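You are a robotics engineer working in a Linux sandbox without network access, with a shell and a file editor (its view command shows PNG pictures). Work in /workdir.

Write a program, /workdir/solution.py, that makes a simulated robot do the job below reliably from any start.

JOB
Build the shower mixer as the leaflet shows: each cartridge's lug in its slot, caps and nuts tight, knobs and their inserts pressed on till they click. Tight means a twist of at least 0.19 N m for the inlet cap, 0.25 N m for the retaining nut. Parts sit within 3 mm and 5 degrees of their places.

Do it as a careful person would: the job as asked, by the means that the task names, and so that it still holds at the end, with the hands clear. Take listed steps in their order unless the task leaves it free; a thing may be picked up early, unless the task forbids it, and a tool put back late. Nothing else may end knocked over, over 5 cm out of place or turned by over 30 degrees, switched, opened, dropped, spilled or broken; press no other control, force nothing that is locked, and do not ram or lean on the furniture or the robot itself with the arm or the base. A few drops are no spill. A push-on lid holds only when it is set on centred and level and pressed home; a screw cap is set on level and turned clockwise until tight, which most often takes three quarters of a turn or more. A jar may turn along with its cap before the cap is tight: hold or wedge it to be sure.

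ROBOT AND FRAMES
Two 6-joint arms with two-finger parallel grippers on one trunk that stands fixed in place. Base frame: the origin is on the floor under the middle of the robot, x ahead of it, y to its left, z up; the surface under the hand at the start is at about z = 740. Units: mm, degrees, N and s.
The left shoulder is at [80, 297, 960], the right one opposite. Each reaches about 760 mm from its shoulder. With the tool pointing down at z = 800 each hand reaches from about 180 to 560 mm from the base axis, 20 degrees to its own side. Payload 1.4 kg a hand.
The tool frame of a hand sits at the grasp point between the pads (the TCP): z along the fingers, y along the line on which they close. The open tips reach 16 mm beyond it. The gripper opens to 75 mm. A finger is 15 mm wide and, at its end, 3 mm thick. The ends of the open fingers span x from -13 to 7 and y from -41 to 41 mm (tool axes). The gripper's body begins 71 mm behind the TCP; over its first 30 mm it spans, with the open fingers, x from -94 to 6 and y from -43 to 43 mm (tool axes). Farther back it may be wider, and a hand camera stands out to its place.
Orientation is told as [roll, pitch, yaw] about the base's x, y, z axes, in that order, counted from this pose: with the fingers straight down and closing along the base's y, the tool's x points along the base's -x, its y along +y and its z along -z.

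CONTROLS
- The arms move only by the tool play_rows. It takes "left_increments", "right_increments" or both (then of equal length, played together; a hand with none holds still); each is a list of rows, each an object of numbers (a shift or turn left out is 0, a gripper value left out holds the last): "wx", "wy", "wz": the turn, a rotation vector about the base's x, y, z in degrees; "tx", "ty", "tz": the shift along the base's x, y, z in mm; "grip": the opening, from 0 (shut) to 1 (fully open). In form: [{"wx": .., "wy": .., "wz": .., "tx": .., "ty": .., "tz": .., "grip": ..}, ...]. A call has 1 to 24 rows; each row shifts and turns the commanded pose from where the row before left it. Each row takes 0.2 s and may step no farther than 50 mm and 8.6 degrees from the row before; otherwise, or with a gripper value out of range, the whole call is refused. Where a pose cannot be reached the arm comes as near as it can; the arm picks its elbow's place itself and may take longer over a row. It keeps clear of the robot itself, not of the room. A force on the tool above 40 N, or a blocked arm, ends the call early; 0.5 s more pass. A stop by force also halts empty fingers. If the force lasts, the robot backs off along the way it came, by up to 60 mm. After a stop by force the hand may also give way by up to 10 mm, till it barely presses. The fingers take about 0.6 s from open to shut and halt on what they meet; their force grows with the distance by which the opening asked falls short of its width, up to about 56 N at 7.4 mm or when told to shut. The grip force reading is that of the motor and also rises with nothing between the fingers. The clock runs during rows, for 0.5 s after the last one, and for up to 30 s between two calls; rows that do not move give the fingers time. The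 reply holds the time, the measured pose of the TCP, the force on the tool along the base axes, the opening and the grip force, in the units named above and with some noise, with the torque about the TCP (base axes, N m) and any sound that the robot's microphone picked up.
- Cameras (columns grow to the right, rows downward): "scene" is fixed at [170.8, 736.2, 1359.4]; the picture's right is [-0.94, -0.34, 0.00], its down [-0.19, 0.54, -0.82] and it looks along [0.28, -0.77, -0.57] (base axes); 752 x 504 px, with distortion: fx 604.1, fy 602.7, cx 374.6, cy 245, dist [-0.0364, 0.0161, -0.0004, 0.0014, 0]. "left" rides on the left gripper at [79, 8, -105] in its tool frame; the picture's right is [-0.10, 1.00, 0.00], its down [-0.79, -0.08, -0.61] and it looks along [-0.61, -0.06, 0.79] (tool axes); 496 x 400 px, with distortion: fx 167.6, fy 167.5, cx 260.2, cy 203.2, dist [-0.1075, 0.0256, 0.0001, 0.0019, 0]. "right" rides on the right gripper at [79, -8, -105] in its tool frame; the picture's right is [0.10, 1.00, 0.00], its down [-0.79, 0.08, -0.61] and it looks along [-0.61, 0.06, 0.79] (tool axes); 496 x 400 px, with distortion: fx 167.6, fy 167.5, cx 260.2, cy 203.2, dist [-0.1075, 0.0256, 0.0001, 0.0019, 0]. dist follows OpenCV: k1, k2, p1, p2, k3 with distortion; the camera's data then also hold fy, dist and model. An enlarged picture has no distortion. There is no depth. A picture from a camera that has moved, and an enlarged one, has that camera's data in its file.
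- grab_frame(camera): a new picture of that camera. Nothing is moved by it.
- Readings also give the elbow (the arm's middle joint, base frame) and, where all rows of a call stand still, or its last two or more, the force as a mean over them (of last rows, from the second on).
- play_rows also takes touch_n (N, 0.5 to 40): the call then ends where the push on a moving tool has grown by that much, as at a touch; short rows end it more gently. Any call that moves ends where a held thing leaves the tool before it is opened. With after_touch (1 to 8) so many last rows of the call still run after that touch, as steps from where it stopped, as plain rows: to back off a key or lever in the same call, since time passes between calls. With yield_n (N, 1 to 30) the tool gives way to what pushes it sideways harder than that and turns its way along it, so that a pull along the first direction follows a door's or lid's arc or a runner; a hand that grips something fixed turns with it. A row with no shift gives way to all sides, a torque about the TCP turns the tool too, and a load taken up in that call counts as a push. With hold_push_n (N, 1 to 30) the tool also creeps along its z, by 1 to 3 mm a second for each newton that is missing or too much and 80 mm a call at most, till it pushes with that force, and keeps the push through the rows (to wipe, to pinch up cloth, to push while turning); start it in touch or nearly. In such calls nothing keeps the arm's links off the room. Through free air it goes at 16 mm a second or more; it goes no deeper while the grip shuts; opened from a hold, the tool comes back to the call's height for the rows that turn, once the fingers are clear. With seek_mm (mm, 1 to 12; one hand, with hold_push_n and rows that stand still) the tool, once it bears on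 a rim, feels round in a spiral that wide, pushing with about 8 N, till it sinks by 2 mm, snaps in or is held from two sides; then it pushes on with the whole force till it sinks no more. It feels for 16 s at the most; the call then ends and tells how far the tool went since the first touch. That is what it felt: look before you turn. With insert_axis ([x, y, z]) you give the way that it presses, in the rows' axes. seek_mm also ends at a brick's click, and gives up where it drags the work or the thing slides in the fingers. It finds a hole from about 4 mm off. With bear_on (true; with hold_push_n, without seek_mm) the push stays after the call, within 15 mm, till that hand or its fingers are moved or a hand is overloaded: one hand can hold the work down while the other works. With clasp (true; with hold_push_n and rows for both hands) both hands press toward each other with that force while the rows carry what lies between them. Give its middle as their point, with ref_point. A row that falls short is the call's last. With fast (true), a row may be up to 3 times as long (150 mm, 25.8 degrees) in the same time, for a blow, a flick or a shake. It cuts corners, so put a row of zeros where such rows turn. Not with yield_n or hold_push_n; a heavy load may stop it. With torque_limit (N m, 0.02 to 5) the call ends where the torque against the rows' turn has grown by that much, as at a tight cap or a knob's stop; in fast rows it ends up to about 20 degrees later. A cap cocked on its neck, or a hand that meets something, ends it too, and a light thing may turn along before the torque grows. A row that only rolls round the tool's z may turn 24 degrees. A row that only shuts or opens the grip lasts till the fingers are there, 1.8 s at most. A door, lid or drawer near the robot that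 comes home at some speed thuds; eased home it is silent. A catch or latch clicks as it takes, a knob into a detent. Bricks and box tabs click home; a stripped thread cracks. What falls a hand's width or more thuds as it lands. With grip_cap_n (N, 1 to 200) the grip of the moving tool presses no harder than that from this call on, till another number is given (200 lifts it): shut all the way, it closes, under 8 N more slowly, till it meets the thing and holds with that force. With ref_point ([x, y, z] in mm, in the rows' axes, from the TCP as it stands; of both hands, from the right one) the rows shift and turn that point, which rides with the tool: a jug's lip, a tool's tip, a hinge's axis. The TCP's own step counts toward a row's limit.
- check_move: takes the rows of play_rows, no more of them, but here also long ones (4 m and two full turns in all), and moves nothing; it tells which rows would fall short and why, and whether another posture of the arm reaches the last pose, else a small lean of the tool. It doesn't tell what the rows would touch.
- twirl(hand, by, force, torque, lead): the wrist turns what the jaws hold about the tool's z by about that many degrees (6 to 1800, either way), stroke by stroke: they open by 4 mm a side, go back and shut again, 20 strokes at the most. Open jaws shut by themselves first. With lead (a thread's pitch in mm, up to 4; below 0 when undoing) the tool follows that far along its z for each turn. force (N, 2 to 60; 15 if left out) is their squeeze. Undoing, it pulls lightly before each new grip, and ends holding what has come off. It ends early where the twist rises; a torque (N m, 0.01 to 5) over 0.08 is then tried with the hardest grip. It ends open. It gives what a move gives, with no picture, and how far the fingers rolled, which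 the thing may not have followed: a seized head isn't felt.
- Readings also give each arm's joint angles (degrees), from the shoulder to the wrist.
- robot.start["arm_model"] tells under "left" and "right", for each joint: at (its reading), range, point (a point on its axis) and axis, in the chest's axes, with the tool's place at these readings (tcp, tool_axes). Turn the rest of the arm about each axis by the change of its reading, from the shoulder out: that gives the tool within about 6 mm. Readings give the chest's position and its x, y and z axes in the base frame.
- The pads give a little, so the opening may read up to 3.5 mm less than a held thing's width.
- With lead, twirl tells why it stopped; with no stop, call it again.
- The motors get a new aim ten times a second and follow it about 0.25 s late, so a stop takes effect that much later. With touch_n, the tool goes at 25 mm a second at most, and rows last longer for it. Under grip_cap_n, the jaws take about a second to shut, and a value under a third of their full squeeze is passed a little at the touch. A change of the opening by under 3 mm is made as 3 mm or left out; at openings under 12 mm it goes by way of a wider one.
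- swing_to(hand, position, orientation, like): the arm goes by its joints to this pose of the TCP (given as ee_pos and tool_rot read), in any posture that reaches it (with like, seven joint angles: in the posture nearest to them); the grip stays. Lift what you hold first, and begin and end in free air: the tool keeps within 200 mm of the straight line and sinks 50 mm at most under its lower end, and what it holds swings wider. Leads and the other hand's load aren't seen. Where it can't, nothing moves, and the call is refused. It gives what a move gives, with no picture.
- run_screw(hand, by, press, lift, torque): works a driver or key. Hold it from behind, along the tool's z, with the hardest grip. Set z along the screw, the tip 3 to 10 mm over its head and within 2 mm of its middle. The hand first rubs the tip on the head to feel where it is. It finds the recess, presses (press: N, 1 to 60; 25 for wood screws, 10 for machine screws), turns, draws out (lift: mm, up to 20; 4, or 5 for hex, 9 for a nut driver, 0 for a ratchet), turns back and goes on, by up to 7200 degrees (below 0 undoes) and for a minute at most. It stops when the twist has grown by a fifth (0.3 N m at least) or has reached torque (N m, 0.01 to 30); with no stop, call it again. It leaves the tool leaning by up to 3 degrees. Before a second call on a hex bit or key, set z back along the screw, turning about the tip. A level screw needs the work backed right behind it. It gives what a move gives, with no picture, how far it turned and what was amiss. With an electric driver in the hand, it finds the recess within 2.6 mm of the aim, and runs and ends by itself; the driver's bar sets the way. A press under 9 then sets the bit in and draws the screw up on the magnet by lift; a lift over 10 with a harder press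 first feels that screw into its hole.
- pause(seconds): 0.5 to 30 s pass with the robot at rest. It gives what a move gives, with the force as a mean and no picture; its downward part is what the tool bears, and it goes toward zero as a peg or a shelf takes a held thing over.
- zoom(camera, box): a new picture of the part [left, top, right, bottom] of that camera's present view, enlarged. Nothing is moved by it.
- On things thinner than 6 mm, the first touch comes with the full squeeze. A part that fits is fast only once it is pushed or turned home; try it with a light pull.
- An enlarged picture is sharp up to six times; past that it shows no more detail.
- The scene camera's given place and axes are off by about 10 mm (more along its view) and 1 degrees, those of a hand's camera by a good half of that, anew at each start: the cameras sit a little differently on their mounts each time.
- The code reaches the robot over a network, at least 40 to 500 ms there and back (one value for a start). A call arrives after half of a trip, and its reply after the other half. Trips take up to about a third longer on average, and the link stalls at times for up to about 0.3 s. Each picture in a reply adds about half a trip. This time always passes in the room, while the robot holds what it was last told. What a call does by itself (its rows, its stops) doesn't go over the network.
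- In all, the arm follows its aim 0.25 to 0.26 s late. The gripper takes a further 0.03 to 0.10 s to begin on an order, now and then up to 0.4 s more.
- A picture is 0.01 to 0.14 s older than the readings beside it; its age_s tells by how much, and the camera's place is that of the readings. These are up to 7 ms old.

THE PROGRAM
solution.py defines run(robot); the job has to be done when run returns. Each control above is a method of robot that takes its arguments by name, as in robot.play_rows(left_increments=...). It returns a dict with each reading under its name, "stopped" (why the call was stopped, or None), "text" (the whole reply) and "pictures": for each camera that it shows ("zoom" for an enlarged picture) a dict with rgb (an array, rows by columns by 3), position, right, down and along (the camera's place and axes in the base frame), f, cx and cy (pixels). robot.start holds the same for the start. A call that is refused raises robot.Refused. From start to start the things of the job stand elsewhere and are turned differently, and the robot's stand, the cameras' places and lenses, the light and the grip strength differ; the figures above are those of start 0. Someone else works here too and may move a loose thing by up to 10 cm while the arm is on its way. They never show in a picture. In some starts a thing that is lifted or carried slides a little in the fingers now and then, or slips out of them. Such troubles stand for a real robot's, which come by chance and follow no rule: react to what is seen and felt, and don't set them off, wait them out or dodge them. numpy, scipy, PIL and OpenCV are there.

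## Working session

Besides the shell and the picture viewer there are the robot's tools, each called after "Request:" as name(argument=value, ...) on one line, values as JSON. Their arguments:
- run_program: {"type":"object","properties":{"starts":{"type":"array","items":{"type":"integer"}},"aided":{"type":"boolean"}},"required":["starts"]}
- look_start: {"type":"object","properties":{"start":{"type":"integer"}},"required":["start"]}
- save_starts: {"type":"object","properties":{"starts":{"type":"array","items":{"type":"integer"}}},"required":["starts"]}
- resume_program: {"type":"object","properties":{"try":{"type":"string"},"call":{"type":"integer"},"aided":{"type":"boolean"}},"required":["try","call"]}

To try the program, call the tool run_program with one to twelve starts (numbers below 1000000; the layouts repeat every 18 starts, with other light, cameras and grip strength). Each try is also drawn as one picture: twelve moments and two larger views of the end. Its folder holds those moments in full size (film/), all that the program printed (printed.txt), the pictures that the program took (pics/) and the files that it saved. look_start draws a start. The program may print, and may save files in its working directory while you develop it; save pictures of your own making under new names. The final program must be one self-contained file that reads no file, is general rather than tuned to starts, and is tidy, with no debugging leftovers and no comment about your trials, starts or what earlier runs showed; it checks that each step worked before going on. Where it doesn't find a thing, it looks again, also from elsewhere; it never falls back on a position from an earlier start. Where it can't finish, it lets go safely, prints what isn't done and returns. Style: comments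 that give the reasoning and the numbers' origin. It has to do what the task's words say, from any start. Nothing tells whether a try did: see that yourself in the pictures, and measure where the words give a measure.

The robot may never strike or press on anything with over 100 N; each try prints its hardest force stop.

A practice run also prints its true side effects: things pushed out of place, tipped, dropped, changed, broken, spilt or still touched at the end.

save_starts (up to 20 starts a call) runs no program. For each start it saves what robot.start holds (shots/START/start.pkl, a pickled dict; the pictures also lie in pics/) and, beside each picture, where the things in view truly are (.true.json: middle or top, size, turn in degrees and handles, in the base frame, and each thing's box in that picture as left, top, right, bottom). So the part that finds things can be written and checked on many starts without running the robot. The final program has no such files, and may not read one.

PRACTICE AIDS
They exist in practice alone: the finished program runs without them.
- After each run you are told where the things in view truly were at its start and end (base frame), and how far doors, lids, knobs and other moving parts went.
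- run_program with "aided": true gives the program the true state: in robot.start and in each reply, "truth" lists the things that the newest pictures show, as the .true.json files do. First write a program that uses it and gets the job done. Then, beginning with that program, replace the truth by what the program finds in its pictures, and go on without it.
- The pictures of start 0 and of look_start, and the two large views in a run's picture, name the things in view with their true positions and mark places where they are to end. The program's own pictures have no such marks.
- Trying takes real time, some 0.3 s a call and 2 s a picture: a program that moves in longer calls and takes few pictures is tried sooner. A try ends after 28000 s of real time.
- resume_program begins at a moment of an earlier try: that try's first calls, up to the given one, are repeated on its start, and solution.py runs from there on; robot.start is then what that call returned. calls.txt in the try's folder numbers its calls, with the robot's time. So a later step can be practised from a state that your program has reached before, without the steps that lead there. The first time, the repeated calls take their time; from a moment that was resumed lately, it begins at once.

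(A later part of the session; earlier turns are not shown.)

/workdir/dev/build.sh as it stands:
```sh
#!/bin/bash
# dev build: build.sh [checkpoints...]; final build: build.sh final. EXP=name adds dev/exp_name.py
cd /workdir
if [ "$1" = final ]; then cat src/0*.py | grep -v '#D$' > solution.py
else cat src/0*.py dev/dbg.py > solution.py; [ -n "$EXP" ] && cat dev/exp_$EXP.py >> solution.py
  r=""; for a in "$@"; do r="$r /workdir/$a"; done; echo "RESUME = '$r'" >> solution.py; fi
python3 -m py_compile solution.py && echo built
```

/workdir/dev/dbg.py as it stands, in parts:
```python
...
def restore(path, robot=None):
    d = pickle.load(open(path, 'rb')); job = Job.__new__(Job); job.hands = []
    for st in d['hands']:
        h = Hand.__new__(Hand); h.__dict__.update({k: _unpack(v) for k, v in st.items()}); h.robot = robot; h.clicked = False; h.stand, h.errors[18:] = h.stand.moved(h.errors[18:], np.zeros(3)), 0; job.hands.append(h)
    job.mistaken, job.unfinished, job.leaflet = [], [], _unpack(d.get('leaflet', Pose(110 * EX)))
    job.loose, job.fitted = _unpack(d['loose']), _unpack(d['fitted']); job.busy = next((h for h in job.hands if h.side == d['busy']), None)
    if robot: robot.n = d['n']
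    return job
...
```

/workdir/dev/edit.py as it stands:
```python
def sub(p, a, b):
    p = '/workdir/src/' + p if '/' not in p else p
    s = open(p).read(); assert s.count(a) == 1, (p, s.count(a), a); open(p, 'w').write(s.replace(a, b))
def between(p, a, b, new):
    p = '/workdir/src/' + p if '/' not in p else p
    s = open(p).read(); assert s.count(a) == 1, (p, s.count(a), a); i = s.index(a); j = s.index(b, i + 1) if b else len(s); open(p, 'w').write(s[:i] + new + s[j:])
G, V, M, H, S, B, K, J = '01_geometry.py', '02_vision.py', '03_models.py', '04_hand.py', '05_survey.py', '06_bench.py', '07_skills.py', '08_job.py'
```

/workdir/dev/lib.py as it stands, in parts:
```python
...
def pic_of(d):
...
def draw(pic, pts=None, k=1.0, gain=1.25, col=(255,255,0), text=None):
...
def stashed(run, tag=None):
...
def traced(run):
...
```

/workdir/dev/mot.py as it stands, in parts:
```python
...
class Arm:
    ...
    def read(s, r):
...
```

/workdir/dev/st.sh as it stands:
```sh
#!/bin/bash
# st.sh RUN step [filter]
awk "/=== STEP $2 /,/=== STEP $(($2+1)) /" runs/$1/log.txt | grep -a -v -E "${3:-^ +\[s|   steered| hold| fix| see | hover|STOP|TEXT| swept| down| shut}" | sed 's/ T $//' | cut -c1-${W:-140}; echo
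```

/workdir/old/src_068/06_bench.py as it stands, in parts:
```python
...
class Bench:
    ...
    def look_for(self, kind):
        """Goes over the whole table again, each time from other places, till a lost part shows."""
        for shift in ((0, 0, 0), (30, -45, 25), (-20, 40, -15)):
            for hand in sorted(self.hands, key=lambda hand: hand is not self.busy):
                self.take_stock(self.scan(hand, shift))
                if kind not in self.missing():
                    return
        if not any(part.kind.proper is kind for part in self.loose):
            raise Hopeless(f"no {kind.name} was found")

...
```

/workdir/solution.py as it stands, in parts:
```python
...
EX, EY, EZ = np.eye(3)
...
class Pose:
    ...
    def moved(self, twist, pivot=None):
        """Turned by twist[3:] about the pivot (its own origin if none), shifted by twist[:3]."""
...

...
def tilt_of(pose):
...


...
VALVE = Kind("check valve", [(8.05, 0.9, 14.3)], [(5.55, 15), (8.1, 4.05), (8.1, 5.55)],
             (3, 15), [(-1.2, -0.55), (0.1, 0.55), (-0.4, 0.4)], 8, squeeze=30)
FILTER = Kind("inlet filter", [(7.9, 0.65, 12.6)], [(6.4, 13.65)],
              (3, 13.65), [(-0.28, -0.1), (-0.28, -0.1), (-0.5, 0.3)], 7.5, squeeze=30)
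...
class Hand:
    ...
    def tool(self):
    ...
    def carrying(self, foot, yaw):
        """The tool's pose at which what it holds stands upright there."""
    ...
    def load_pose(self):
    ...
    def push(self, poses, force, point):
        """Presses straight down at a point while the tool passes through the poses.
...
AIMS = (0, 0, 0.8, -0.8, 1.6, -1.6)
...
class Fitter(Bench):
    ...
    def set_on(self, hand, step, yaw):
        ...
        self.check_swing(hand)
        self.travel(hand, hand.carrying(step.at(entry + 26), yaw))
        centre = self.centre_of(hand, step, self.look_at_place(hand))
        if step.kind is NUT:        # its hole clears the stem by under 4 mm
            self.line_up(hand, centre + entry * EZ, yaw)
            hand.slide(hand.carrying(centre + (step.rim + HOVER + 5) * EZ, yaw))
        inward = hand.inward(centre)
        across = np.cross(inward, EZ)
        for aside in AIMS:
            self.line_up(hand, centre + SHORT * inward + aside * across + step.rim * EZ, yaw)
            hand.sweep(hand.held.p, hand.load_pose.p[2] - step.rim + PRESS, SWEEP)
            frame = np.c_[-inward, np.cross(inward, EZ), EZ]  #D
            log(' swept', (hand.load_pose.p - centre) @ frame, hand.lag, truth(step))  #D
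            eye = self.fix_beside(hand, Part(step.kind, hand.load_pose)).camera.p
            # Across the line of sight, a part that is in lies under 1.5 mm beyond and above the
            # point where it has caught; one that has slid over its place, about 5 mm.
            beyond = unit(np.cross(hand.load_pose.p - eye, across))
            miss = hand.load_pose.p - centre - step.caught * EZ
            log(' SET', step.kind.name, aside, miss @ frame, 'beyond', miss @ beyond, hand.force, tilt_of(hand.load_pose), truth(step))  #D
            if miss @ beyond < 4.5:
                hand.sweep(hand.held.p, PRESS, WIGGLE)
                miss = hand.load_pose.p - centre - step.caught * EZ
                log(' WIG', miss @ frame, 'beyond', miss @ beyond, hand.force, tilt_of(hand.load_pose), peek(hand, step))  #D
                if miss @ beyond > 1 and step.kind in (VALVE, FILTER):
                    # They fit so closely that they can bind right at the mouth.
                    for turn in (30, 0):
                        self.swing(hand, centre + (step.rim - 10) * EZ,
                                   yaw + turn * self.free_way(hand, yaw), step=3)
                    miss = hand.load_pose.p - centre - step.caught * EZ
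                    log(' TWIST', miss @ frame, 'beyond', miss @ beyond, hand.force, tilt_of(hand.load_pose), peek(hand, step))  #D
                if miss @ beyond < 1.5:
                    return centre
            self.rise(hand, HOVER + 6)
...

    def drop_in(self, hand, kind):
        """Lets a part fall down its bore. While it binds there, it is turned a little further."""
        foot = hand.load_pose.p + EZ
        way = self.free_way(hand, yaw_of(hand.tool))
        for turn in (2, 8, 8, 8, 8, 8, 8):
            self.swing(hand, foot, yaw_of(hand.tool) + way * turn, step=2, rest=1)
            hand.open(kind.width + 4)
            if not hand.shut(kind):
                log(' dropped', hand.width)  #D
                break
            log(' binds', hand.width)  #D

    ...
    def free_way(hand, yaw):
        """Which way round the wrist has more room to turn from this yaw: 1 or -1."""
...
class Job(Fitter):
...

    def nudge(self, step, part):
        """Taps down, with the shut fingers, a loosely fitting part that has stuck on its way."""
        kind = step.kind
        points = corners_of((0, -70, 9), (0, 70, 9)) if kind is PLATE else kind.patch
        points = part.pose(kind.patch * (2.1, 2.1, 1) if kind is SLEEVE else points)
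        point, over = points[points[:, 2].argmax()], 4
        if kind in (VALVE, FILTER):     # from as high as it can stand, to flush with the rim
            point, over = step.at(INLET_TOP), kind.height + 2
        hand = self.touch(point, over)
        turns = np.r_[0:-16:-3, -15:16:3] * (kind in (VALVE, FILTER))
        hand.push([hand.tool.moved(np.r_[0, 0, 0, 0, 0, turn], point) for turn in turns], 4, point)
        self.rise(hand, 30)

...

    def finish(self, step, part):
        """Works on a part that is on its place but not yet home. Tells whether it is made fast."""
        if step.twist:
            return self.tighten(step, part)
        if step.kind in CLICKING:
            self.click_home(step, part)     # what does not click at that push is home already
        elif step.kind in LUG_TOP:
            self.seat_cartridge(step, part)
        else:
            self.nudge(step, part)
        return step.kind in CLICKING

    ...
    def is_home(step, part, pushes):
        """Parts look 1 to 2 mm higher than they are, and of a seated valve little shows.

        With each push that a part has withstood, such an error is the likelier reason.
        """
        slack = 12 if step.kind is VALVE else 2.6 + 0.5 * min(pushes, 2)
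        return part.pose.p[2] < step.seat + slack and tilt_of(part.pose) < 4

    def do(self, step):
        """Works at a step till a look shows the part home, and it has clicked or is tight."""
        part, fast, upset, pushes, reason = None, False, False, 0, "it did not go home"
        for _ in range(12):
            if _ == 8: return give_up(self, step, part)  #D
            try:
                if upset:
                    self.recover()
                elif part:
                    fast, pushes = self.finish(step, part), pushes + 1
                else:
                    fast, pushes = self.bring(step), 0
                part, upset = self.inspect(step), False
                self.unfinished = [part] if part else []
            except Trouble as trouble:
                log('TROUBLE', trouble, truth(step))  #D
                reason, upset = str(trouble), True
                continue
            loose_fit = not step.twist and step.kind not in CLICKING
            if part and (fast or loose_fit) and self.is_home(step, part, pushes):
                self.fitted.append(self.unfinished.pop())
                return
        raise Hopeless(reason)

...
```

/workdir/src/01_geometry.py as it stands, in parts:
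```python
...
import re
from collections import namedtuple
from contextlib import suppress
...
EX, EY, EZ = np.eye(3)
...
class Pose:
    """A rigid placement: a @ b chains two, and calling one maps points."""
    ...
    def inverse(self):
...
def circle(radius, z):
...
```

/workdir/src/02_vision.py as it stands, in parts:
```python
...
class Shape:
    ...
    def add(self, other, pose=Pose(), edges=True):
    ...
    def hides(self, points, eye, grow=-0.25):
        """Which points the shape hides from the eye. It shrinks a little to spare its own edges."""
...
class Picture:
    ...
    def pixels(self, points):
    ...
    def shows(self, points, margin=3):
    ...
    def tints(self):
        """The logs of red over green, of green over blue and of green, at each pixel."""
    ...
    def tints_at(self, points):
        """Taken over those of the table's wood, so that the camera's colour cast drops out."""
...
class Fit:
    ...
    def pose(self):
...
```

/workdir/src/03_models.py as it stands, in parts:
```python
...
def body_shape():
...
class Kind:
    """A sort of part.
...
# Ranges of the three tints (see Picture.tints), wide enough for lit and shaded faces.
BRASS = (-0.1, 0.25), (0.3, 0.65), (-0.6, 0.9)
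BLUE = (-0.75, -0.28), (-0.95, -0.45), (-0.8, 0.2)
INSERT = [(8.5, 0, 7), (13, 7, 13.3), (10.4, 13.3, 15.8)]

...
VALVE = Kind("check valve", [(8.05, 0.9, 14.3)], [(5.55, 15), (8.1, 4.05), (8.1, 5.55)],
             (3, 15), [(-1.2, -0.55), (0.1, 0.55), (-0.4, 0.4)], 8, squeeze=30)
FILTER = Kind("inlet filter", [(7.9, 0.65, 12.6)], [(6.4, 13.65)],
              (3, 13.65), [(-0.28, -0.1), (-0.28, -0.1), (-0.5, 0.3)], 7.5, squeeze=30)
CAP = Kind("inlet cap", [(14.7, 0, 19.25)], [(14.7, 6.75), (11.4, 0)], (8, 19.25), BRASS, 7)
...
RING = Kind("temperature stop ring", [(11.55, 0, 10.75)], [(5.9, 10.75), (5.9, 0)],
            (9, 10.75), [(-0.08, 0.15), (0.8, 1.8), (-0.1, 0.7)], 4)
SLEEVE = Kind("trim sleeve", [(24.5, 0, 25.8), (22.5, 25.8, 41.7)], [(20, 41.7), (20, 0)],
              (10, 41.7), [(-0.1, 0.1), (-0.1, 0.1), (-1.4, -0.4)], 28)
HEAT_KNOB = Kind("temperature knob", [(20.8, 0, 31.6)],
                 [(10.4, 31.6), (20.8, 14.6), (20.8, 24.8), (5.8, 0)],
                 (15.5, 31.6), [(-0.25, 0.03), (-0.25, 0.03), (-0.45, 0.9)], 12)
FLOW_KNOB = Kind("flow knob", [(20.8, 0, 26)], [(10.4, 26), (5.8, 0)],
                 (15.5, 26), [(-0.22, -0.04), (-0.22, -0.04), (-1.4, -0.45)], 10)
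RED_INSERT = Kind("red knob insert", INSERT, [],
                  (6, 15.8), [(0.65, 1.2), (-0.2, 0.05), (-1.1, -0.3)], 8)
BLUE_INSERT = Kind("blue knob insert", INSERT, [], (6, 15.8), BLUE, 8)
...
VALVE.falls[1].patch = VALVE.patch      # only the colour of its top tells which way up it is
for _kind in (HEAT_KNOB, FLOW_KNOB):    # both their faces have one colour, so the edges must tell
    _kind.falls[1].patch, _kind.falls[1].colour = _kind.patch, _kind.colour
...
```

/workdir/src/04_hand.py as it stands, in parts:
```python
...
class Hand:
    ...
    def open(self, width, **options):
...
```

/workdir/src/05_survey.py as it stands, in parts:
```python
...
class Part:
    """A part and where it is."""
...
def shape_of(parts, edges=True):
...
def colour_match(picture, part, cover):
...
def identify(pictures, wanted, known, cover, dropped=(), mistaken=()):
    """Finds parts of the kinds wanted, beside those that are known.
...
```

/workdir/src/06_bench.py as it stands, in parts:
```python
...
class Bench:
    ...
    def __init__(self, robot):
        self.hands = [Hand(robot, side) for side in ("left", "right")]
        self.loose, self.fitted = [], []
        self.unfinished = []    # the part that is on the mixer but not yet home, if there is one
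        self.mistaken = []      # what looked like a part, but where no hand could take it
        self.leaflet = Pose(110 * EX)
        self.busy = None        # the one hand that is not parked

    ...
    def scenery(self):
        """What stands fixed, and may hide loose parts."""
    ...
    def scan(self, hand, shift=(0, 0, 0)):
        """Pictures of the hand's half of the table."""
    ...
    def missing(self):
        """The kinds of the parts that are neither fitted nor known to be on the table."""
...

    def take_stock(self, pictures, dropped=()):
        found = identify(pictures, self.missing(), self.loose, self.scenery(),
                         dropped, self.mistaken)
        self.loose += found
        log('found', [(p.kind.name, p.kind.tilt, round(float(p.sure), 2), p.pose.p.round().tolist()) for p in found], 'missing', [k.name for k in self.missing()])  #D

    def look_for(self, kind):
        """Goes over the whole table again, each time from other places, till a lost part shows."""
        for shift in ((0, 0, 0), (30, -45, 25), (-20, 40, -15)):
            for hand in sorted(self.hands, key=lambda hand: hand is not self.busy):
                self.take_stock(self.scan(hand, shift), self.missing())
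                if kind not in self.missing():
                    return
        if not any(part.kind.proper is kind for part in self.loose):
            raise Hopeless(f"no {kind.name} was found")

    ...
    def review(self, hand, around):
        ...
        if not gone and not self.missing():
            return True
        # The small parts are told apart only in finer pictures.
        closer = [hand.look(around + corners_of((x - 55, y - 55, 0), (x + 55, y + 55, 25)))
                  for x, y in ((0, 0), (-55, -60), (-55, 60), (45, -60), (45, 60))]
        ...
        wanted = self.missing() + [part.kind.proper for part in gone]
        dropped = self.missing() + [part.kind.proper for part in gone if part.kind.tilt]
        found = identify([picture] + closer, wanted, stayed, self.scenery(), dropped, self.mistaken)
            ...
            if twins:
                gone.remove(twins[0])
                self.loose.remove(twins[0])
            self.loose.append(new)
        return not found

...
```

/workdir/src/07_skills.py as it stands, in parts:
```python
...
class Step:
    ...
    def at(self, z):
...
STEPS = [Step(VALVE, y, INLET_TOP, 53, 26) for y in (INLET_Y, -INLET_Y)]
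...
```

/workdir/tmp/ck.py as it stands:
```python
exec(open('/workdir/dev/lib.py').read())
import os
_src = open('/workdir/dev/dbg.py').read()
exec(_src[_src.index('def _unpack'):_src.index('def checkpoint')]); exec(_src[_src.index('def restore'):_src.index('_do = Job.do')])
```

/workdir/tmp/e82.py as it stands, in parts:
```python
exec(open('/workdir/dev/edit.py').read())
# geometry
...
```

```bash
cd /workdir; cat > tmp/t85.py <<'E'
exec(open('/workdir/tmp/ck.py').read())
R=pickle.load(open('tmp/tints.pkl','rb'))
for name in ('inlet cap','retaining nut','inlet filter','check valve','red knob insert','blue knob insert'):
    a=[r for r in R if r[1]==name and r[2]>0.4]
    print('%-18s'%name,np.nanpercentile(np.array([r[5] for r in a]),[0,2,50,98,100],axis=0).T.round(2).tolist())
import collections
D=collections.defaultdict(list)
for run in [os.path.basename(r) for r in sorted(glob.glob('runs/07[12]_*')+glob.glob('runs/069_*'))]:
    last={d['step']:d for d in stashed(run,'inspect')}
    for k in (4,5,8,9,10,14,15,16,17):
        if k not in last or (run[-2:] in ('34','49','30') and k>9): continue
        d=last[k]; pic=pic_of(d); step=STEPS[k]; kind=step.kind; pose=Pose(step.at(step.seat)); eye=pic.camera.p
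        cover=body_shape().add(shape_of([Part(s.kind, Pose(*pr)) for s, pr in zip(STEPS, d['fitted'])]))
        def tint(patch):
            pts=pose(patch[~kind.shape.hides(patch,pose.inverse()(eye))]); pts=pts[pic.shows(pts)&~cover.hides(pts,eye)]
            return np.median(pic.tints_at(pts),axis=0) if len(pts) else np.full(3,np.nan)
        D[kind.name].append((tint(kind.patch),tint(circle(kind.radius,9)),colour_match(pic,Part(kind,pose),cover)))
for n,a in D.items():
    print('mounted %-22s col %.2f top'%(n,min(x[2] for x in a)),np.nanpercentile([x[0] for x in a],[0,100],axis=0).T.round(2).tolist(),'flank',np.nanpercentile([x[1] for x in a],[0,100],axis=0).T.round(2).tolist())
E
time python3 tmp/t85.py
```

```text
inlet cap          [[0.08, 0.09, 0.16, 0.21, 0.23], [0.19, 0.21, 0.4, 0.47, 0.49], [-0.63, -0.49, -0.31, -0.21, -0.2]]
retaining nut      [[0.06, 0.09, 0.15, 0.2, 0.21], [0.33, 0.36, 0.46, 0.53, 0.55], [-0.67, -0.53, -0.28, -0.14, -0.1]]
inlet filter       [[-0.12, -0.12, -0.08, -0.03, -0.03], [-0.15, -0.12, -0.09, -0.07, -0.06], [-0.66, -0.6, -0.39, -0.25, -0.24]]
check valve        [[-0.15, -0.14, -0.11, -0.07, -0.06], [-0.13, -0.13, -0.08, -0.05, -0.05], [-0.29, -0.15, 0.11, 0.26, 0.29]]
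red knob insert    [[0.45, 0.49, 0.64, 0.78, 0.78], [-0.07, -0.07, -0.02, 0.01, 0.01], [-1.04, -1.04, -0.84, -0.66, -0.63]]
blue knob insert   [[-0.38, -0.38, -0.32, -0.2, -0.18], [-0.58, -0.58, -0.51, -0.43, -0.43], [-0.95, -0.86, -0.58, -0.44, -0.43]]
mounted inlet cap              col 1.00 top [[0.01, 0.15], [0.45, 0.57], [-0.27, 0.04]] flank [[0.12, 0.21], [0.39, 0.57], [-0.36, -0.05]]
mounted retaining nut          col 1.00 top [[-0.02, 0.15], [0.44, 0.58], [-0.27, 0.34]] flank [[0.11, 0.21], [0.42, 0.59], [-0.39, -0.07]]
mounted temperature stop ring  col 0.87 top [[0.01, 0.05], [0.76, 1.19], [0.01, 0.25]] flank [[0.02, 0.09], [0.76, 1.33], [-0.32, 0.12]]
mounted temperature knob       col 1.00 top [[-0.15, 0.01], [-0.12, -0.02], [-0.24, 0.34]] flank [[-0.15, -0.05], [-0.15, -0.1], [-0.3, 0.28]]
mounted flow knob              col 1.00 top [[-0.18, -0.12], [-0.17, -0.13], [-0.97, -0.61]] flank [[-0.16, -0.11], [-0.16, -0.13], [-1.23, -0.67]]
mounted red knob insert        col 1.00 top [[0.74, 0.98], [-0.09, -0.03], [-0.94, -0.54]] flank [[0.36, 0.76], [-0.13, -0.07], [-0.99, -0.54]]
mounted blue knob insert       col 1.00 top [[-0.65, -0.48], [-0.72, -0.62], [-0.48, -0.15]] flank [[-0.62, -0.52], [-0.69, -0.63], [-0.9, -0.51]]
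real	0m5.058s
user	0m4.545s
sys	0m0.153s
```

```bash
cd /workdir; cat > tmp/e86.py <<'E'
exec(open('/workdir/dev/edit.py').read())
sub(M, '''BRASS = (-0.1, 0.25), (0.3, 0.65), (-0.6, 0.9)
BLUE = (-0.75, -0.28), (-0.95, -0.45), (-0.8, 0.2)
''', '''BRASS = (-0.12, 0.25), (0.24, 0.65), (-0.6, 0.9)
BLUE = (-0.75, -0.2), (-0.95, -0.42), (-1.0, 0.2)
''')
sub(M, "[(-1.2, -0.55), (0.1, 0.55), (-0.4, 0.4)]", "[(-1.2, -0.5), (0.07, 0.55), (-0.4, 0.4)]")
sub(M, "[(-0.28, -0.1), (-0.28, -0.1), (-0.5, 0.3)]", "[(-0.28, -0.08), (-0.28, -0.08), (-0.5, 0.4)]")
sub(M, "[(-0.08, 0.15), (0.8, 1.8), (-0.1, 0.7)]", "[(-0.08, 0.15), (0.7, 1.8), (-0.1, 0.7)]")
sub(M, "[(0.65, 1.2), (-0.2, 0.05), (-1.1, -0.3)]", "[(0.55, 1.2), (-0.2, 0.05), (-1.1, -0.3)]")
sub(M, '''HEAT_KNOB = Kind("temperature knob"''', '''# The top of either knob can shine grey. Their flanks differ: one is a mirror, the other black.
HEAT_KNOB = Kind("temperature knob"''')
sub(M, "(15.5, 31.6), [(-0.25, 0.03), (-0.25, 0.03), (-0.45, 0.9)], 12)", "(20.8, 10), [(-0.18, 0.05), (-0.18, 0.05), (-0.35, 0.6)], 12)")
sub(M, "(15.5, 26), [(-0.22, -0.04), (-0.22, -0.04), (-1.4, -0.45)], 10)", "(20.8, 10), [(-0.18, -0.03), (-0.18, -0.05), (-1.4, -0.62)], 10)")
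sub(M, "# both their faces have one colour, so the edges must tell", "# their flanks do not tell which way up they are")
# a part that was never seen still stands
sub(B, '''        self.leaflet = Pose(110 * EX)
''', '''        self.unseen = []        # the kinds of the parts that have never shown, and so still stand
        self.leaflet = Pose(110 * EX)
''')
sub(B, '''    def take_stock(self, pictures, dropped=()):
        found = identify(pictures, self.missing(), self.loose, self.scenery(),
                         dropped, self.mistaken)
        self.loose += found
''', '''    def dropped(self):
        """The kinds of the missing parts that may lie any way up."""
        return list(Counter(self.missing()) - Counter(self.unseen))

    def note(self, part):
        """Counts a part that has been found as loose."""
        if part.kind in self.unseen and part.kind not in self.dropped():
            self.unseen.remove(part.kind)
        self.loose.append(part)

    def take_stock(self, pictures):
        found = identify(pictures, self.missing(), self.loose, self.scenery(),
                         self.dropped(), self.mistaken)
        for part in found:
            self.note(part)
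''')
sub(B, "self.take_stock(self.scan(hand, shift), self.missing())", "self.take_stock(self.scan(hand, shift))")
sub(B, "        dropped = self.missing() + [part", "        dropped = self.dropped() + [part")
sub(B, '''                self.loose.remove(twins[0])
            self.loose.append(new)
''', '''                self.loose.remove(twins[0])
            self.note(new)
''')
sub(B, "        self.unseen = []        # the kinds of the parts that have never shown, and so still stand\n",
       "        self.unseen = self.missing()    # the kinds of parts that have not shown yet: they stand\n")
sub(G, "from collections import namedtuple", "from collections import Counter, namedtuple")
sub('/workdir/dev/dbg.py', "job.mistaken, job.unfinished, job.leaflet = [], [],", "job.unseen, job.mistaken, job.unfinished, job.leaflet = [], [], [],")
E
python3 tmp/e86.py; sed -n 36,50p src/06_bench.py
cat > tmp/t86.py <<'E'
exec(open('/workdir/tmp/ck.py').read())
import multiprocessing as mp
log=lambda *a: None
def one(run):
    try: ds=stashed(run,'scan')[:14]; job=restore('runs/%s/ck0.pkl'%run)
    except Exception as e: return run+' none'
    pics=[pic_of(d) for d in ds]; old=job.loose; job.loose=[]; job.unseen=job.missing(); job.take_stock(pics)
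    same=lambda a,b: a.kind is b.kind and np.linalg.norm(a.pose.p-b.pose.p)<6
    return '%s n %d min %.2f new %s lost %s missing %s'%(run,len(job.loose),min(p.sure for p in job.loose),[(p.kind.name,round(float(p.sure),2),p.pose.p.round().tolist()) for p in job.loose if not any(same(p,o) for o in old)],[(p.kind.name,p.pose.p.round().tolist()) for p in old if not any(same(p,o) for o in job.loose)],[k.name for k in job.unseen])
runs=[os.path.basename(r) for r in sorted(glob.glob('runs/07[12]_*')+glob.glob('runs/069_*'))]
with mp.Pool(2) as P:
    for l in P.imap(one,runs): print(l,flush=True)
E
time python3 tmp/t86.py
```

```text
    """The tool's pose at which what it holds (`hull`, in the tool's frame) rests on a spot."""
    hull = hull @ axes.T
    lowest = min(hull[:, 2].min(), (TIP_EDGES @ axes.T)[:, 2].min() - 2)
    return Pose(spot - np.r_[hull[:, :2].mean(0), lowest], axes)


def room_for(balls, tool, obstacles):
    """The least gap between the hand and the obstacles."""
    return (obstacles.distance(tool(balls[:, :3])) - balls[:, 3]).min()


class Bench:
    """The two hands, and what is known of the things on the table."""

    def __init__(self, robot):
069_start24 n 18 min 0.56 new [] lost [] missing []
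069_start26 n 18 min 0.59 new [] lost [] missing []
069_start28 n 18 min 0.56 new [('inlet cap', 0.61, [-227.0, -65.0, 0.0])] lost [('inlet cap', [-228.0, -58.0, 0.0])] missing []
069_start29 n 18 min 0.62 new [] lost [] missing []
069_start30 n 18 min 0.59 new [] lost [] missing []
069_start31 n 18 min 0.46 new [] lost [] missing []
069_start32 n 18 min 0.65 new [] lost [] missing []
071_start19 n 18 min 0.61 new [] lost [] missing []
071_start21 n 18 min 0.57 new [] lost [] missing []
071_start22 n 18 min 0.61 new [] lost [] missing []
071_start23 n 18 min 0.56 new [] lost [] missing []
071_start33 n 18 min 0.60 new [] lost [] missing []
071_start48 n 18 min 0.60 new [] lost [] missing []
071_start49 n 18 min 0.58 new [] lost [] missing []
072_start34 n 18 min 0.57 new [('flow knob', 0.78, [32.0, -292.0, 0.0]), ('temperature knob', 0.57, [-66.0, 255.0, 0.0])] lost [('temperature knob', [27.0, -290.0, 0.0])] missing []
072_start35 n 18 min 0.59 new [] lost [] missing []
072_start36 n 18 min 0.59 new [] lost [] missing []
072_start38 n 18 min 0.58 new [] lost [] missing []
072_start43 n 18 min 0.62 new [] lost [] missing []
072_start45 n 18 min 0.62 new [] lost [] missing []
072_start67 n 18 min 0.51 new [] lost [] missing []
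real	4m52.251s
user	8m16.059s
sys	0m6.512s
```

```bash
cd /workdir; awk "/=== STEP 3 /,/=== STEP 4 /" runs/072_start43/log.txt | awk '/dropped/{f=1} f' | head -30 | cut -c1-140; cat > tmp/t87.py <<'E'
exec(open('/workdir/tmp/ck.py').read())
run='072_start43'
for n,names,k,r in traced(run):
    if 'nudge' in names and n<400:
        side='right' if k.get('right_increments') else 'left'
        print(n,names[:4],len(k[side+'_increments']),r[side+'_ee_pos'],r[side+'_wrist_force'],r[side+'_width'],r['stopped'])
ds=[d for d in stashed(run,'inspect') if d['step']==3]
ims=[]
for d in (ds[2],ds[-1]):
    pic=pic_of(d); u=(pic.size-1-pic.pixels(np.array([0,-94,58.]))); im=np.pad(draw(pic,k=3,gain=1.1),((300,300),(300,300),(0,0))); x,y=(3*u).astype(int)+300
    ims.append(im[y-200:y+200,x-200:x+200])
cv2.imwrite('tmp/m.png',np.hstack(ims))
E
python3 tmp/t87.py | cut -c1-170 | head -30
```

```text
 dropped 0.0
 fix right 0.64 1363 [0.11, 0.36, 0.74, 0.09, 0.03, 0.03]
 depth 0.71 [0.0, -94.0, 53.5] T 
 fix right 0.66 1401 [-0.33, -1.27, -0.36, -0.03, 0.37, -0.16]
   steered 2 [-0.91, 0.36, 1.15] 0.26
 fix right 0.64 1362 [-0.32, 1.63, 0.14, 0.15, 0.08, 0.1]
 depth 0.71 [0.0, -94.0, 53.5] T 
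 fix right 0.66 1389 [-0.94, -0.07, -0.24, -0.03, 0.38, 0.04]
   steered 3 [0.37, 0.47, 0.09] 0.74
 fix right 0.64 1389 [0.16, 0.47, 0.39, 0.07, 0.03, 0.05]
 depth 0.7 [0.0, -94.0, 53.5] T 
 fix right 0.67 1384 [-0.9, -0.16, -0.35, -0.08, 0.33, 0.01]
   steered 10 [0.93, 0.89, 0.32] 0.38
 fix right 0.65 1362 [0.05, 0.14, 0.09, 0.06, 0.09, 0.05]
 depth 0.7 [0.0, -94.0, 53.5] T 
 fix right 0.66 1397 [-0.98, -0.07, -0.19, 0.02, 0.31, 0.03]
   steered 6 [-0.78, 0.62, -2.04] 0.83
 fix right 0.64 1382 [0.14, 0.7, 0.53, 0.08, 0.01, 0.03]
 depth 0.71 [0.0, -94.0, 53.5] T 
 fix right 0.66 1407 [-0.39, 0.02, -0.47, -0.0, 0.26, 0.08]
   steered 4 [-0.04, 0.62, 0.07] 1.57
 fix right 0.64 1374 [-0.17, 0.65, 0.23, 0.04, 0.04, 0.02]
 depth 0.7 [0.0, -94.0, 53.5] T 
GIVE UP inlet filter T 
=== STEP 4 inlet cap call 467 time 672.5 cpu 58.77
393 ['play_rows', 'open', 'touch', 'nudge'] 1 [515.5, -109.8, 835.8] [0.7, -0.1, -0.8] 0.0 None
394 ['play_rows', 'play', 'play_angles', 'go'] 6 [523.6, -107.8, 844.7] [0.0, -0.1, 1.0] 0.0 None
396 ['play_rows', 'play', 'play_angles', 'inch'] 2 [520.0, -109.4, 826.5] [0.1, -0.5, 1.1] 0.0 None
397 ['play_rows', 'play', 'play_angles', 'inch'] 2 [521.1, -109.1, 821.7] [-2.6, -0.6, 0.3] 0.0 None
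398 ['play_rows', 'play', 'play_angles', 'follow'] 9 [519.8, -108.2, 812.7] [-1.0, -0.1, 4.3] 0.0 None
399 ['play_rows', 'play', 'play_angles', 'push'] 24 [519.6, -108.6, 812.3] [-1.4, -0.4, 3.5] 0.0 None
```

View /workdir/tmp/m.png

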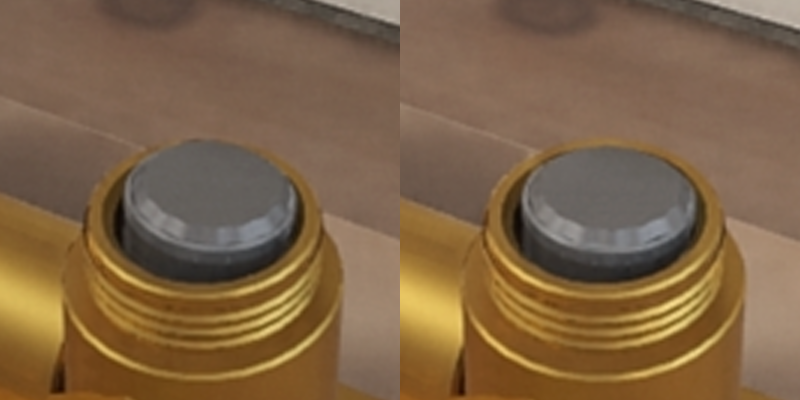

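```bash
cd /workdir; for s in 8 9; do dev/st.sh 072_start38 $s '^ +\[s|   steered| hold| see | hover|TEXT| swept| down| shut| fix' | head -48; done
```

```text
=== STEP 8 retaining nut call 634 time 1202.1 cpu 74.43
PICK retaining nut [12.69, 193.78, 0.0] left 30 -6.35 -22.19 0.81
 SET retaining nut 0 [-0.51, 0.16, -0.71] beyond -0.87 [-4.5, 1.7, 4.5] 0.82
 WIG [-1.29, -0.08, -0.63] beyond -1.22 [-3.3, 1.7, 2.6] 0.96
 started [-0.36, 1.36, 62.35]
 inspect 0.69 [-0.13, 0.15, 5.2] 0.37
TURN left 35 27.83 -72.17
  stroke 99.48 99.48 [0.51, 38.44, 63.57] [0.04, -0.02, 0.02] None
  stroke 99.4 198.89 [-0.81, 39.29, 61.82] [-0.03, 0.43, 0.06] None
  stroke 99.32 298.21 [-0.33, 40.77, 61.33] [0.05, -0.02, 0.02] None
  stroke 99.54 397.74 [-0.3, 39.33, 60.78] [-0.03, -0.02, 0.08] None
  stroke 98.99 496.74 [-0.87, 40.03, 61.03] [0.0, 0.22, 0.09] None
  stroke 99.44 596.17 [-0.77, 39.9, 60.2] [0.01, 0.01, -0.01] None
  stroke 99.48 695.66 [-0.57, 39.88, 60.83] [0.0, 0.04, 0.05] None
  stroke 99.35 795.01 [-0.82, 39.55, 59.39] [-0.01, 0.05, 0.03] None
  stroke 99.44 894.44 [-0.94, 39.57, 61.34] [0.03, 0.01, 0.08] None
  stroke 99.08 993.52 [-0.07, 38.38, 60.46] [-0.06, 0.1, 0.08] None
  STOP left stopped in row 16 (left hand): the torque grew by the amount asked; the commanded pose is now the measured one [-1.0, 0.2, 0.6] 
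  stroke 60.75 1054.27 [-2.8, 39.64, 58.24] [0.04, -0.05, -0.17] stopped in row 16 (left hand):
  STOP left stopped in row 3 (left hand): the torque grew by the amount asked; the commanded pose is now the measured one [-0.1, -0.1, -1.7]
  stroke 2.01 1056.28 [1.86, 38.85, 57.64] [0.03, 0.02, -0.03] stopped in row 3 (left hand): 
 inspect 0.73 [-0.16, 0.28, 0.79] 0.11
=== STEP 9 retaining nut call 762 time 1467.6 cpu 80.69

=== STEP 9 retaining nut call 762 time 1467.6 cpu 80.69
PICK retaining nut [-218.77, -249.55, 0.0] right 35 15.95 29.8 0.87
 SET retaining nut 0 [-0.25, 0.02, -0.35] beyond -0.43 [-3.5, -0.1, 5.3] 0.84
 WIG [0.51, -0.21, -0.01] beyond 0.23 [-3.3, -2.5, 1.7] 0.76
 started [-0.44, 1.78, 62.45]
 inspect 0.74 [-0.04, -0.11, 5.25] 0.29
TURN right 44 79.83 -20.17
  stroke 99.09 99.09 [-2.39, -34.7, 61.5] [-0.01, 0.05, 0.04] None
  stroke 99.17 198.25 [-2.33, -34.74, 60.27] [-0.03, 0.05, 0.03] None
  stroke 99.12 297.37 [-2.04, -35.07, 60.95] [-0.05, 0.06, 0.05] None
  stroke 99.01 396.38 [-1.49, -35.66, 58.52] [-0.15, 0.04, 0.06] None
  stroke 99.26 495.64 [-3.65, -35.52, 59.43] [-0.04, 0.03, 0.05] None
  stroke 99.26 594.9 [-3.31, -34.95, 57.07] [-0.07, 0.02, 0.05] None
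  stroke 99.03 693.93 [-4.15, -34.2, 57.17] [0.0, 0.01, 0.01] None
  stroke 98.61 792.54 [-5.42, -34.62, 55.62] [0.02, -0.01, 0.08] None
TROUBLE the retaining nut is not between the fingers
 inspect 0.73 [-0.36, -0.24, 2.55] 0.56
TURN right 44 79.82 -20.18
  stroke 99.19 99.19 [-3.31, -33.61, 57.5] [0.24, 0.0, 0.0] None
  stroke 99.79 198.98 [-0.98, -34.38, 61.06] [0.16, -0.02, 0.01] None
TROUBLE the retaining nut is not between the fingers
 inspect 0.74 [-0.66, -0.48, 2.08] 0.45
TURN right 44 79.8 -20.2
  stroke 98.8 98.8 [-2.39, -35.44, 59.04] [0.02, 0.03, 0.04] None
  STOP right stopped in row 14 (right hand): the torque grew by the amount asked; the commanded pose is now the measured one [0.1, 1.4, 1.3]
  stroke 55.53 154.33 [2.28, -34.51, 64.6] [-0.11, -0.05, -0.1] stopped in row 14 (right hand)
  STOP right stopped in row 8 (right hand): the torque grew by the amount asked; the commanded pose is now the measured one [-1.2, 0.2, -0.1
  stroke 15.57 169.9 [-2.17, -38.3, 58.46] [0.0, 0.0, -0.25] stopped in row 8 (right hand):
 inspect 0.76 [-0.32, -0.23, 1.1] 0.51
=== STEP 10 temperature stop ring call 931 time 1817.2 cpu 89.7
```

```bash
cd /workdir; for r in runs/072_*; do echo "$r $(grep -a -E '^(PICK|SHIFT) (inlet cap|retaining nut)' $r/log.txt | python3 -c "
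import sys,re
for l in sys.stdin:
    m=re.match(r'(PICK|SHIFT) (\w+) (\w+).*?\[([-\d.]+), ([-\d.]+).*?\] (\w+) (\d+) (?:0 )?([-\d.]+) ([-\d.]+)',l)
    print(m[1][0],m[3],'(%.0f,%.0f)'%(float(m[4]),float(m[5])),'%.0f;'%(float(m[9])-float(m[8])),end=' ')
")"; done; grep -a -h "stroke" runs/072_*/log.txt | grep -a stopped | awk '{print $2,$3,$9}' | tr -d ']' | paste - - - - - - | head -14
```

```text
runs/072_start34 P cap (-154,241) -12; P cap (-214,-25) -24; P nut (-228,67) 15; P nut (-228,67) -15; P nut (-228,67) 8; P nut (-207,-140) -9; 
runs/072_start35 P cap (-208,-17) 27; P cap (-198,-233) 12; P nut (123,265) -19; P nut (106,-277) 27; 
runs/072_start36 P cap (-201,-45) 27; P cap (-220,-150) -8; P cap (-133,-170) -13; P nut (-3,203) -17; P nut (-229,-238) 11; 
runs/072_start38 P cap (68,47) -12; P cap (-201,-142) -6; P nut (13,194) -16; P nut (-219,-250) 14; 
runs/072_start43 P cap (-166,-118) 30; P cap (21,-180) 10; P nut (141,291) -54; P nut (-116,-187) 12; 
runs/072_start45 P cap (-187,175) 1; P cap (-200,-20) -22; P nut (-68,215) -17; P nut (-118,-192) 13; 
runs/072_start67 P cap (-228,72) 16; P cap (-213,-99) -14; S nut (69,-42) 45; P nut (-212,203) -13; P nut (-223,-43) -16; 
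39.27 1042.43 -0.17	13.42 1055.84 -0.03	43.11 1044.03 -0.22	14.53 1058.56 -0.25	53.14 1057.62 -0.15	10.29 1067.91 -0.04
52.5 1054.87 -0.25	19.97 1074.84 -0.03	49.68 1045.46 -0.19	15.06 1060.52 -0.18	44.21 1043.76 -0.2	10.27 1054.04 -0.03
58.92 1061.53 -0.09	16.53 1078.07 -0.04	51.36 1050.73 -0.11	20.11 1070.84 -0.05	31.96 1036.62 -0.11	27.77 1064.39 -0.06
45.95 1042.71 -0.16	12.0 1054.71 -0.11	52.75 1056.87 -0.06	2.36 1059.23 -0.04	58.88 1061.54 -0.03	7.2 1068.74 -0.05
50.19 1044.24 -0.23	10.2 1054.44 -0.19	46.53 1044.91 -0.13	17.22 1062.13 -0.26	60.75 1054.27 -0.17	2.01 1056.28 -0.03
55.53 154.33 -0.1	15.57 169.9 -0.25	58.3 1050.9 -0.26	3.74 1054.64 -0.28	42.38 1044.63 -0.18	12.2 1056.83 -0.04
47.44 1049.49 -0.19	0.78 1050.27 -0.08	48.59 1049.99 -0.1	2.18 1052.16 -0.05	36.48 1038.36 -0.08	27.22 1065.58 -0.25
45.08 1043.24 -0.18	13.57 1056.81 -0.23	52.72 1053.42 -0.12	5.61 1059.03 -0.1	48.12 1048.61 -0.18	2.64 1051.25 -0.12
36.66 1037.88 -0.14	5.49 1043.37 -0.14	57.68 1051.69 -0.14	8.92 1060.62 -0.11	52.98 1056.4 -0.01	3.06 1059.46 -0.08
72.01 1057.67 -0.14	5.81 1063.48 0.0				
```

```bash
cd /workdir; for r in runs/069_* runs/07[12]_* runs/06[5-8]_*; do c=$(grep -a -c " TWIST" $r/log.txt); [ $c -gt 0 ] && { echo "$r $c"; grep -a -B2 " TWIST" $r/log.txt | head -3 | cut -c1-100; }; done; grep -a -h -E "^ (binds|dropped)" runs/069_*/log.txt runs/07[12]_*/log.txt | awk '/binds/{n++} /dropped/{printf "%d ", n; n=0}'
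```

```text
runs/069_start26 1
 SET check valve 0 [0.18, 0.1, 3.35] beyond 2.92 [-3.8, -2.2, 4.2] 1.4 T 
 WIG [0.29, -0.53, 3.68] beyond 3.26 [-2.0, -0.7, 3.3] 1.44 T 
 TWIST [-0.19, 0.9, -1.32] beyond -1.22 [0.6, -0.2, 0.4] 0.37 T 
runs/071_start23 6
 SET check valve 0 [-0.94, -0.01, 1.87] beyond 1.42 [-5.0, -1.2, 5.4] 0.51 T 
 WIG [-0.55, 0.48, 2.28] beyond 1.95 [-3.5, -1.3, 3.7] 0.53 T 
 TWIST [0.13, 0.91, 2.41] beyond 2.3 [-6.3, -2.1, 5.4] 0.49 T 
runs/072_start35 1
 SET check valve 0 [0.79, -0.43, 2.29] beyond 2.31 [-1.1, 1.2, 3.3] 1.12 T 
 WIG [1.01, 0.56, 1.78] beyond 2.04 [-0.5, 1.1, 1.1] 1.41 T 
 TWIST [0.56, 0.27, -2.66] beyond -1.79 [-1.0, 1.2, 3.3] 0.45 T 
runs/072_start43 6
 SET inlet filter 0 [1.04, 0.27, 2.13] beyond 2.36 [-4.1, -1.8, 3.8] 0.37 T 
 WIG [1.21, 0.06, 2.75] beyond 2.98 [-1.0, -1.6, 3.8] 0.34 T 
 TWIST [1.88, 0.64, 3.23] beyond 3.74 [0.5, -0.6, 4.2] 0.98 T 
runs/072_start67 1
 SET check valve 0 [-0.44, -0.28, 2.61] beyond 1.97 [-3.2, -1.4, 3.0] 0.92 T 
 WIG [-0.34, 0.2, 2.87] beyond 2.24 [-2.3, -0.3, 2.1] 0.92 T 
 TWIST [-0.71, 0.63, -1.12] beyond -1.33 [-2.7, -0.5, 0.8] 0.56 T 
0 0 0 1 0 0 1 1 0 0 1 2 0 0 1 2 0 0 0 0 0 0 0 1 0 0 3 0 0 0 2 1 0 0 0 3 0 0 2 0 0 0 1 2 0 0 2 0 0 0 0 0 0 0 1 2 0 0 2 2 0 0 1 1 0 0 2 1 0 0 0 0 0 0 2 3 0 0 0 0 0 0 0 1 
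```

```bash
cd /workdir; cat > tmp/e88.py <<'E'
exec(open('/workdir/dev/edit.py').read())
sub(K, "        for aside in AIMS:\n", "        for tries, aside in enumerate(AIMS):\n")
between(K, '''                    # They fit so closely that they can bind right at the mouth.''', '''                    miss = hand.load_pose.p - centre - step.caught * EZ
                    log(' TWIST''', '''                    self.twist_in(hand, centre + (step.rim - 4) * EZ, yaw, min(3 + 3 * tries, 12))
''')
sub(K, '''    def drop_in(self''', '''    def twist_in(self, hand, foot, yaw, force):
        """Valve and filter fit so closely that they can bind right at the mouth. Turning helps."""
        turns = np.r_[0:30:3, 30:-1:-3] * self.free_way(hand, yaw)
        hand.push([hand.carrying(foot, yaw + turn) for turn in turns], force, foot)

    def drop_in(self''')
sub(J, '''    def nudge(self, step, part):
        """Taps down, with the shut fingers, a loosely fitting part that has stuck on its way."""
''', '''    def nudge(self, step, part, force):
        """Pushes down, with the shut fingers, a loosely fitting part that has stuck on its way."""
''')
sub(J, '''        hand.push([hand.tool.moved(np.r_[0, 0, 0, 0, 0, turn], point) for turn in turns], 4, point)
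''', '''        poses = [hand.tool.moved(np.r_[0, 0, 0, 0, 0, turn], point) for turn in turns]
        hand.push(poses, force, point)
''')
sub(J, "    def finish(self, step, part):", "    def finish(self, step, part, pushes):")
sub(J, "            self.nudge(step, part)\n", "            self.nudge(step, part, min(4 + 5 * pushes, 14))\n")
sub(J, "self.finish(step, part), pushes + 1", "self.finish(step, part, pushes), pushes + 1")
between(J, '''        """Parts look 1 to 2 mm higher''', '''    def do(self''', '''        """Parts look 1 to 2 mm higher than they are, and of a seated valve little shows.

        With each push that a part has withstood, such an error is the likelier reason. A filter
        that still stands proud is left to its cap, which gets home only by pressing it to within
        1.5 mm of its seat.
        """
        if step.kind is FILTER and pushes >= 3:
            return True
        slack = 12 if step.kind is VALVE else 2.6 + 0.5 * min(pushes, 2)
        return part.pose.p[2] < step.seat + slack and tilt_of(part.pose) < 4

''')
E
python3 tmp/e88.py; dev/build.sh runs/072_start43/ck3.pkl runs/071_start23/ck1.pkl; echo "STOP = 4" >> solution.py
```

```text
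built
```

Request:
resume_program(try="072_start43", call=186, aided=true)

```text
start 43: the program ran to its end; ended at 327 s after 43 calls; force stops 0; side effects: none; picture: runs/073_start43/film.png
truly, at the start (base frame, mm): check valve middle [307.0, 104.0, 748.0], turned 169.0 degrees; inlet filter middle [267.0, -23.0, 747.0], turned -123.0 degrees; check valve middle [491.0, 198.0, 748.0], turned 50.0 degrees; inlet filter middle [589.0, -147.0, 747.0], turned 56.0 degrees; thermostatic cartridge middle [388.0, 207.0, 780.0], turned -49.0 degrees; trim sleeve middle [317.0, 200.0, 761.0], turned -169.0 degrees; diverter cartridge middle [423.0, -130.0, 774.0], turned -119.0 degrees; trim sleeve middle [360.0, -318.0, 761.0], turned -3.0 degrees; temperature stop ring middle [470.0, 142.0, 745.0], turned 33.0 degrees; face plate middle [392.0, 40.0, 744.0], turned -92.0 degrees; inlet cap middle [541.0, -189.0, 750.0], turned 109.0 degrees; inlet cap middle [354.0, -124.0, 750.0], turned 120.0 degrees; retaining nut middle [661.0, 276.0, 746.0], turned 89.0 degrees; temperature knob middle [573.0, 227.0, 756.0], turned 154.0 degrees; knob insert middle [454.0, 249.0, 748.0], turned -106.0 degrees; retaining nut middle [406.0, -195.0, 746.0], turned 169.0 degrees
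truly, at the end (base frame, mm): check valve middle [520.0, -104.0, 774.0], turned 147.0 degrees; inlet filter middle [520.0, 84.0, 789.0], turned -68.0 degrees; check valve middle [520.0, 84.0, 774.0], turned 42.0 degrees; inlet filter middle [520.0, -104.0, 789.0], turned 94.0 degrees; thermostatic cartridge middle [388.0, 207.0, 780.0], turned -49.0 degrees; trim sleeve middle [317.0, 200.0, 761.0], turned -169.0 degrees; diverter cartridge middle [423.0, -130.0, 774.0], turned -119.0 degrees; trim sleeve middle [360.0, -318.0, 761.0], turned -3.0 degrees; temperature stop ring middle [470.0, 142.0, 745.0], turned 33.0 degrees; face plate middle [392.0, 40.0, 744.0], turned -92.0 degrees; inlet cap middle [541.0, -189.0, 750.0], turned 109.0 degrees; inlet cap middle [354.0, -124.0, 750.0], turned 120.0 degrees; retaining nut middle [661.0, 276.0, 746.0], turned 89.0 degrees; temperature knob middle [573.0, 227.0, 756.0], turned 154.0 degrees; knob insert middle [454.0, 249.0, 748.0], turned -106.0 degrees; retaining nut middle [406.0, -195.0, 746.0], turned 169.0 degrees
```

```bash
cd /workdir; grep -a -v -E '^ +\[s|   steered| hold| fix| see | hover|TEXT| down| shut' runs/073_start43/log.txt | head -16 | cut -c1-150; dev/build.sh runs/072_start43/ck3.pkl runs/071_start23/ck1.pkl; echo "STOP = 2" >> solution.py
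```

```text
=== STEP 3 inlet filter call 186 time 0 cpu 0.13
PICK inlet filter [67.62, -138.87, 0.0] right 30 -19.46 21.36 1.82
 swept [0.11, 0.42, 51.79] [-0.2, 1.87, 0.06, -1.07, 0.4, 0.1] T [520, 84, 42.0]/-68.0/2 [520, -104, 51.0]/97.0/1
 SET inlet filter 0 [-0.14, 0.18, -0.81] beyond -0.76 [-2.3, -1.6, 3.6] 0.71 T [520, 84, 42.0]/-68.0/2 [520, -103, 51.0]/97.0/1
 WIG [0.08, 0.44, -0.68] beyond -0.53 [-2.7, -1.4, 3.8] 0.95 T [520, 84, 42.0]/-68.0/2 [520, -103, 51.0]/97.0/1
 dropped 0.0
 depth 0.57 [0.0, -94.0, 42.5] T [520, 84, 42.0]/-68.0/2 [520, -104, 41.0]/94.0/6
END Traceback (most recent call last):
  File "solution.py", line 2527, in dev_run
    if robot.start['time_s'] > 5: job = restore(pick_ck(robot), robot); job.survey = lambda: None; job.build()
                                                                                                   ~~~~~~~~~^^
  File "solution.py", line 2423, in build
    checkpoint(self)  #D
    ~~~~~~~~~~^^^^^^
  File "solution.py", line 2505, in checkpoint
    if k == STOP: raise RuntimeError('dev stop')
built
```

Request:
resume_program(try="071_start23", call=94, aided=true)

```text
start 23: the program ran to its end; ended at 233 s after 52 calls; force stops 0; side effects: none; picture: runs/074_start23/film.png
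truly, at the start (base frame, mm): check valve middle [512.0, 193.0, 748.0], turned 2.0 degrees; inlet filter middle [416.0, -331.0, 747.0], turned 8.0 degrees; check valve middle [547.0, 122.0, 748.0], turned -6.0 degrees; inlet filter middle [331.0, -43.0, 747.0], turned 118.0 degrees; thermostatic cartridge middle [482.0, 48.0, 780.0], turned -83.0 degrees; trim sleeve middle [687.0, 232.0, 761.0], turned 107.0 degrees; diverter cartridge middle [362.0, -207.0, 774.0], turned -5.0 degrees; trim sleeve middle [524.0, -334.0, 761.0], turned 15.0 degrees; temperature stop ring middle [407.0, 207.0, 745.0], turned -89.0 degrees; face plate middle [441.0, -131.0, 744.0], turned -85.0 degrees; inlet cap middle [643.0, -52.0, 750.0], turned 114.0 degrees; inlet cap middle [638.0, -122.0, 750.0], turned -128.0 degrees; retaining nut middle [612.0, 100.0, 746.0], turned 157.0 degrees; temperature knob middle [475.0, 126.0, 756.0], turned -43.0 degrees; knob insert middle [614.0, 192.0, 748.0], turned 120.0 degrees; retaining nut middle [629.0, -267.0, 746.0], turned 112.0 degrees
truly, at the end (base frame, mm): check valve middle [571.0, 34.0, 774.0], turned -15.0 degrees; inlet filter middle [416.0, -331.0, 747.0], turned 8.0 degrees; check valve middle [570.0, -154.0, 774.0], turned -21.0 degrees; inlet filter middle [331.0, -43.0, 747.0], turned 118.0 degrees; thermostatic cartridge middle [482.0, 48.0, 780.0], turned -83.0 degrees; trim sleeve middle [687.0, 232.0, 761.0], turned 107.0 degrees; diverter cartridge middle [362.0, -207.0, 774.0], turned -5.0 degrees; trim sleeve middle [524.0, -334.0, 761.0], turned 15.0 degrees; temperature stop ring middle [407.0, 207.0, 745.0], turned -89.0 degrees; face plate middle [441.0, -131.0, 744.0], turned -85.0 degrees; inlet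 cap middle [643.0, -52.0, 750.0], turned 114.0 degrees; inlet cap middle [638.0, -122.0, 750.0], turned -128.0 degrees; retaining nut middle [612.0, 100.0, 746.0], turned 157.0 degrees; temperature knob middle [475.0, 126.0, 756.0], turned -43.0 degrees; knob insert middle [541.0, 175.0, 748.0], turned 119.0 degrees; retaining nut middle [629.0, -267.0, 746.0], turned 112.0 degrees
```

```bash
cd /workdir; grep -a -v -E '^ +\[s|   steered| hold| fix| see | hover|TEXT| down| shut' runs/074_start23/log.txt | head -12 | cut -c1-150
```

```text
=== STEP 1 check valve call 94 time 0 cpu 0.08
PICK check valve [-22.45, 183.59, 0.0] right 41 32.73 14.52 2.63
 swept [-0.19, -0.52, 51.98] [0.03, 1.94, -0.0, -0.97, 0.18, 0.03] T [571, 34, 26.0]/-15.0/0 [571, -154, 51.0]/-21.0/1
 SET check valve 0 [-0.48, -0.05, -0.49] beyond -0.63 [-2.3, -1.1, 3.8] 0.45 T [571, 34, 26.0]/-15.0/0 [571, -154, 51.0]/-21.0/1
 WIG [0.03, 0.2, -0.22] beyond -0.19 [-2.0, -1.4, 2.0] 0.41 T [571, 34, 26.0]/-15.0/0 [571, -154, 51.0]/-21.0/1
 dropped 0.0
 depth 0.19 [0.0, -94.0, 25.5] T [571, 34, 26.0]/-15.0/0 [570, -154, 26.0]/-21.0/0
END Traceback (most recent call last):
  File "solution.py", line 2527, in dev_run
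    if robot.start['time_s'] > 5: job = restore(pick_ck(robot), robot); job.survey = lambda: None; job.build()
                                                                                                   ~~~~~~~~~^^
  File "solution.py", line 2423, in build
```

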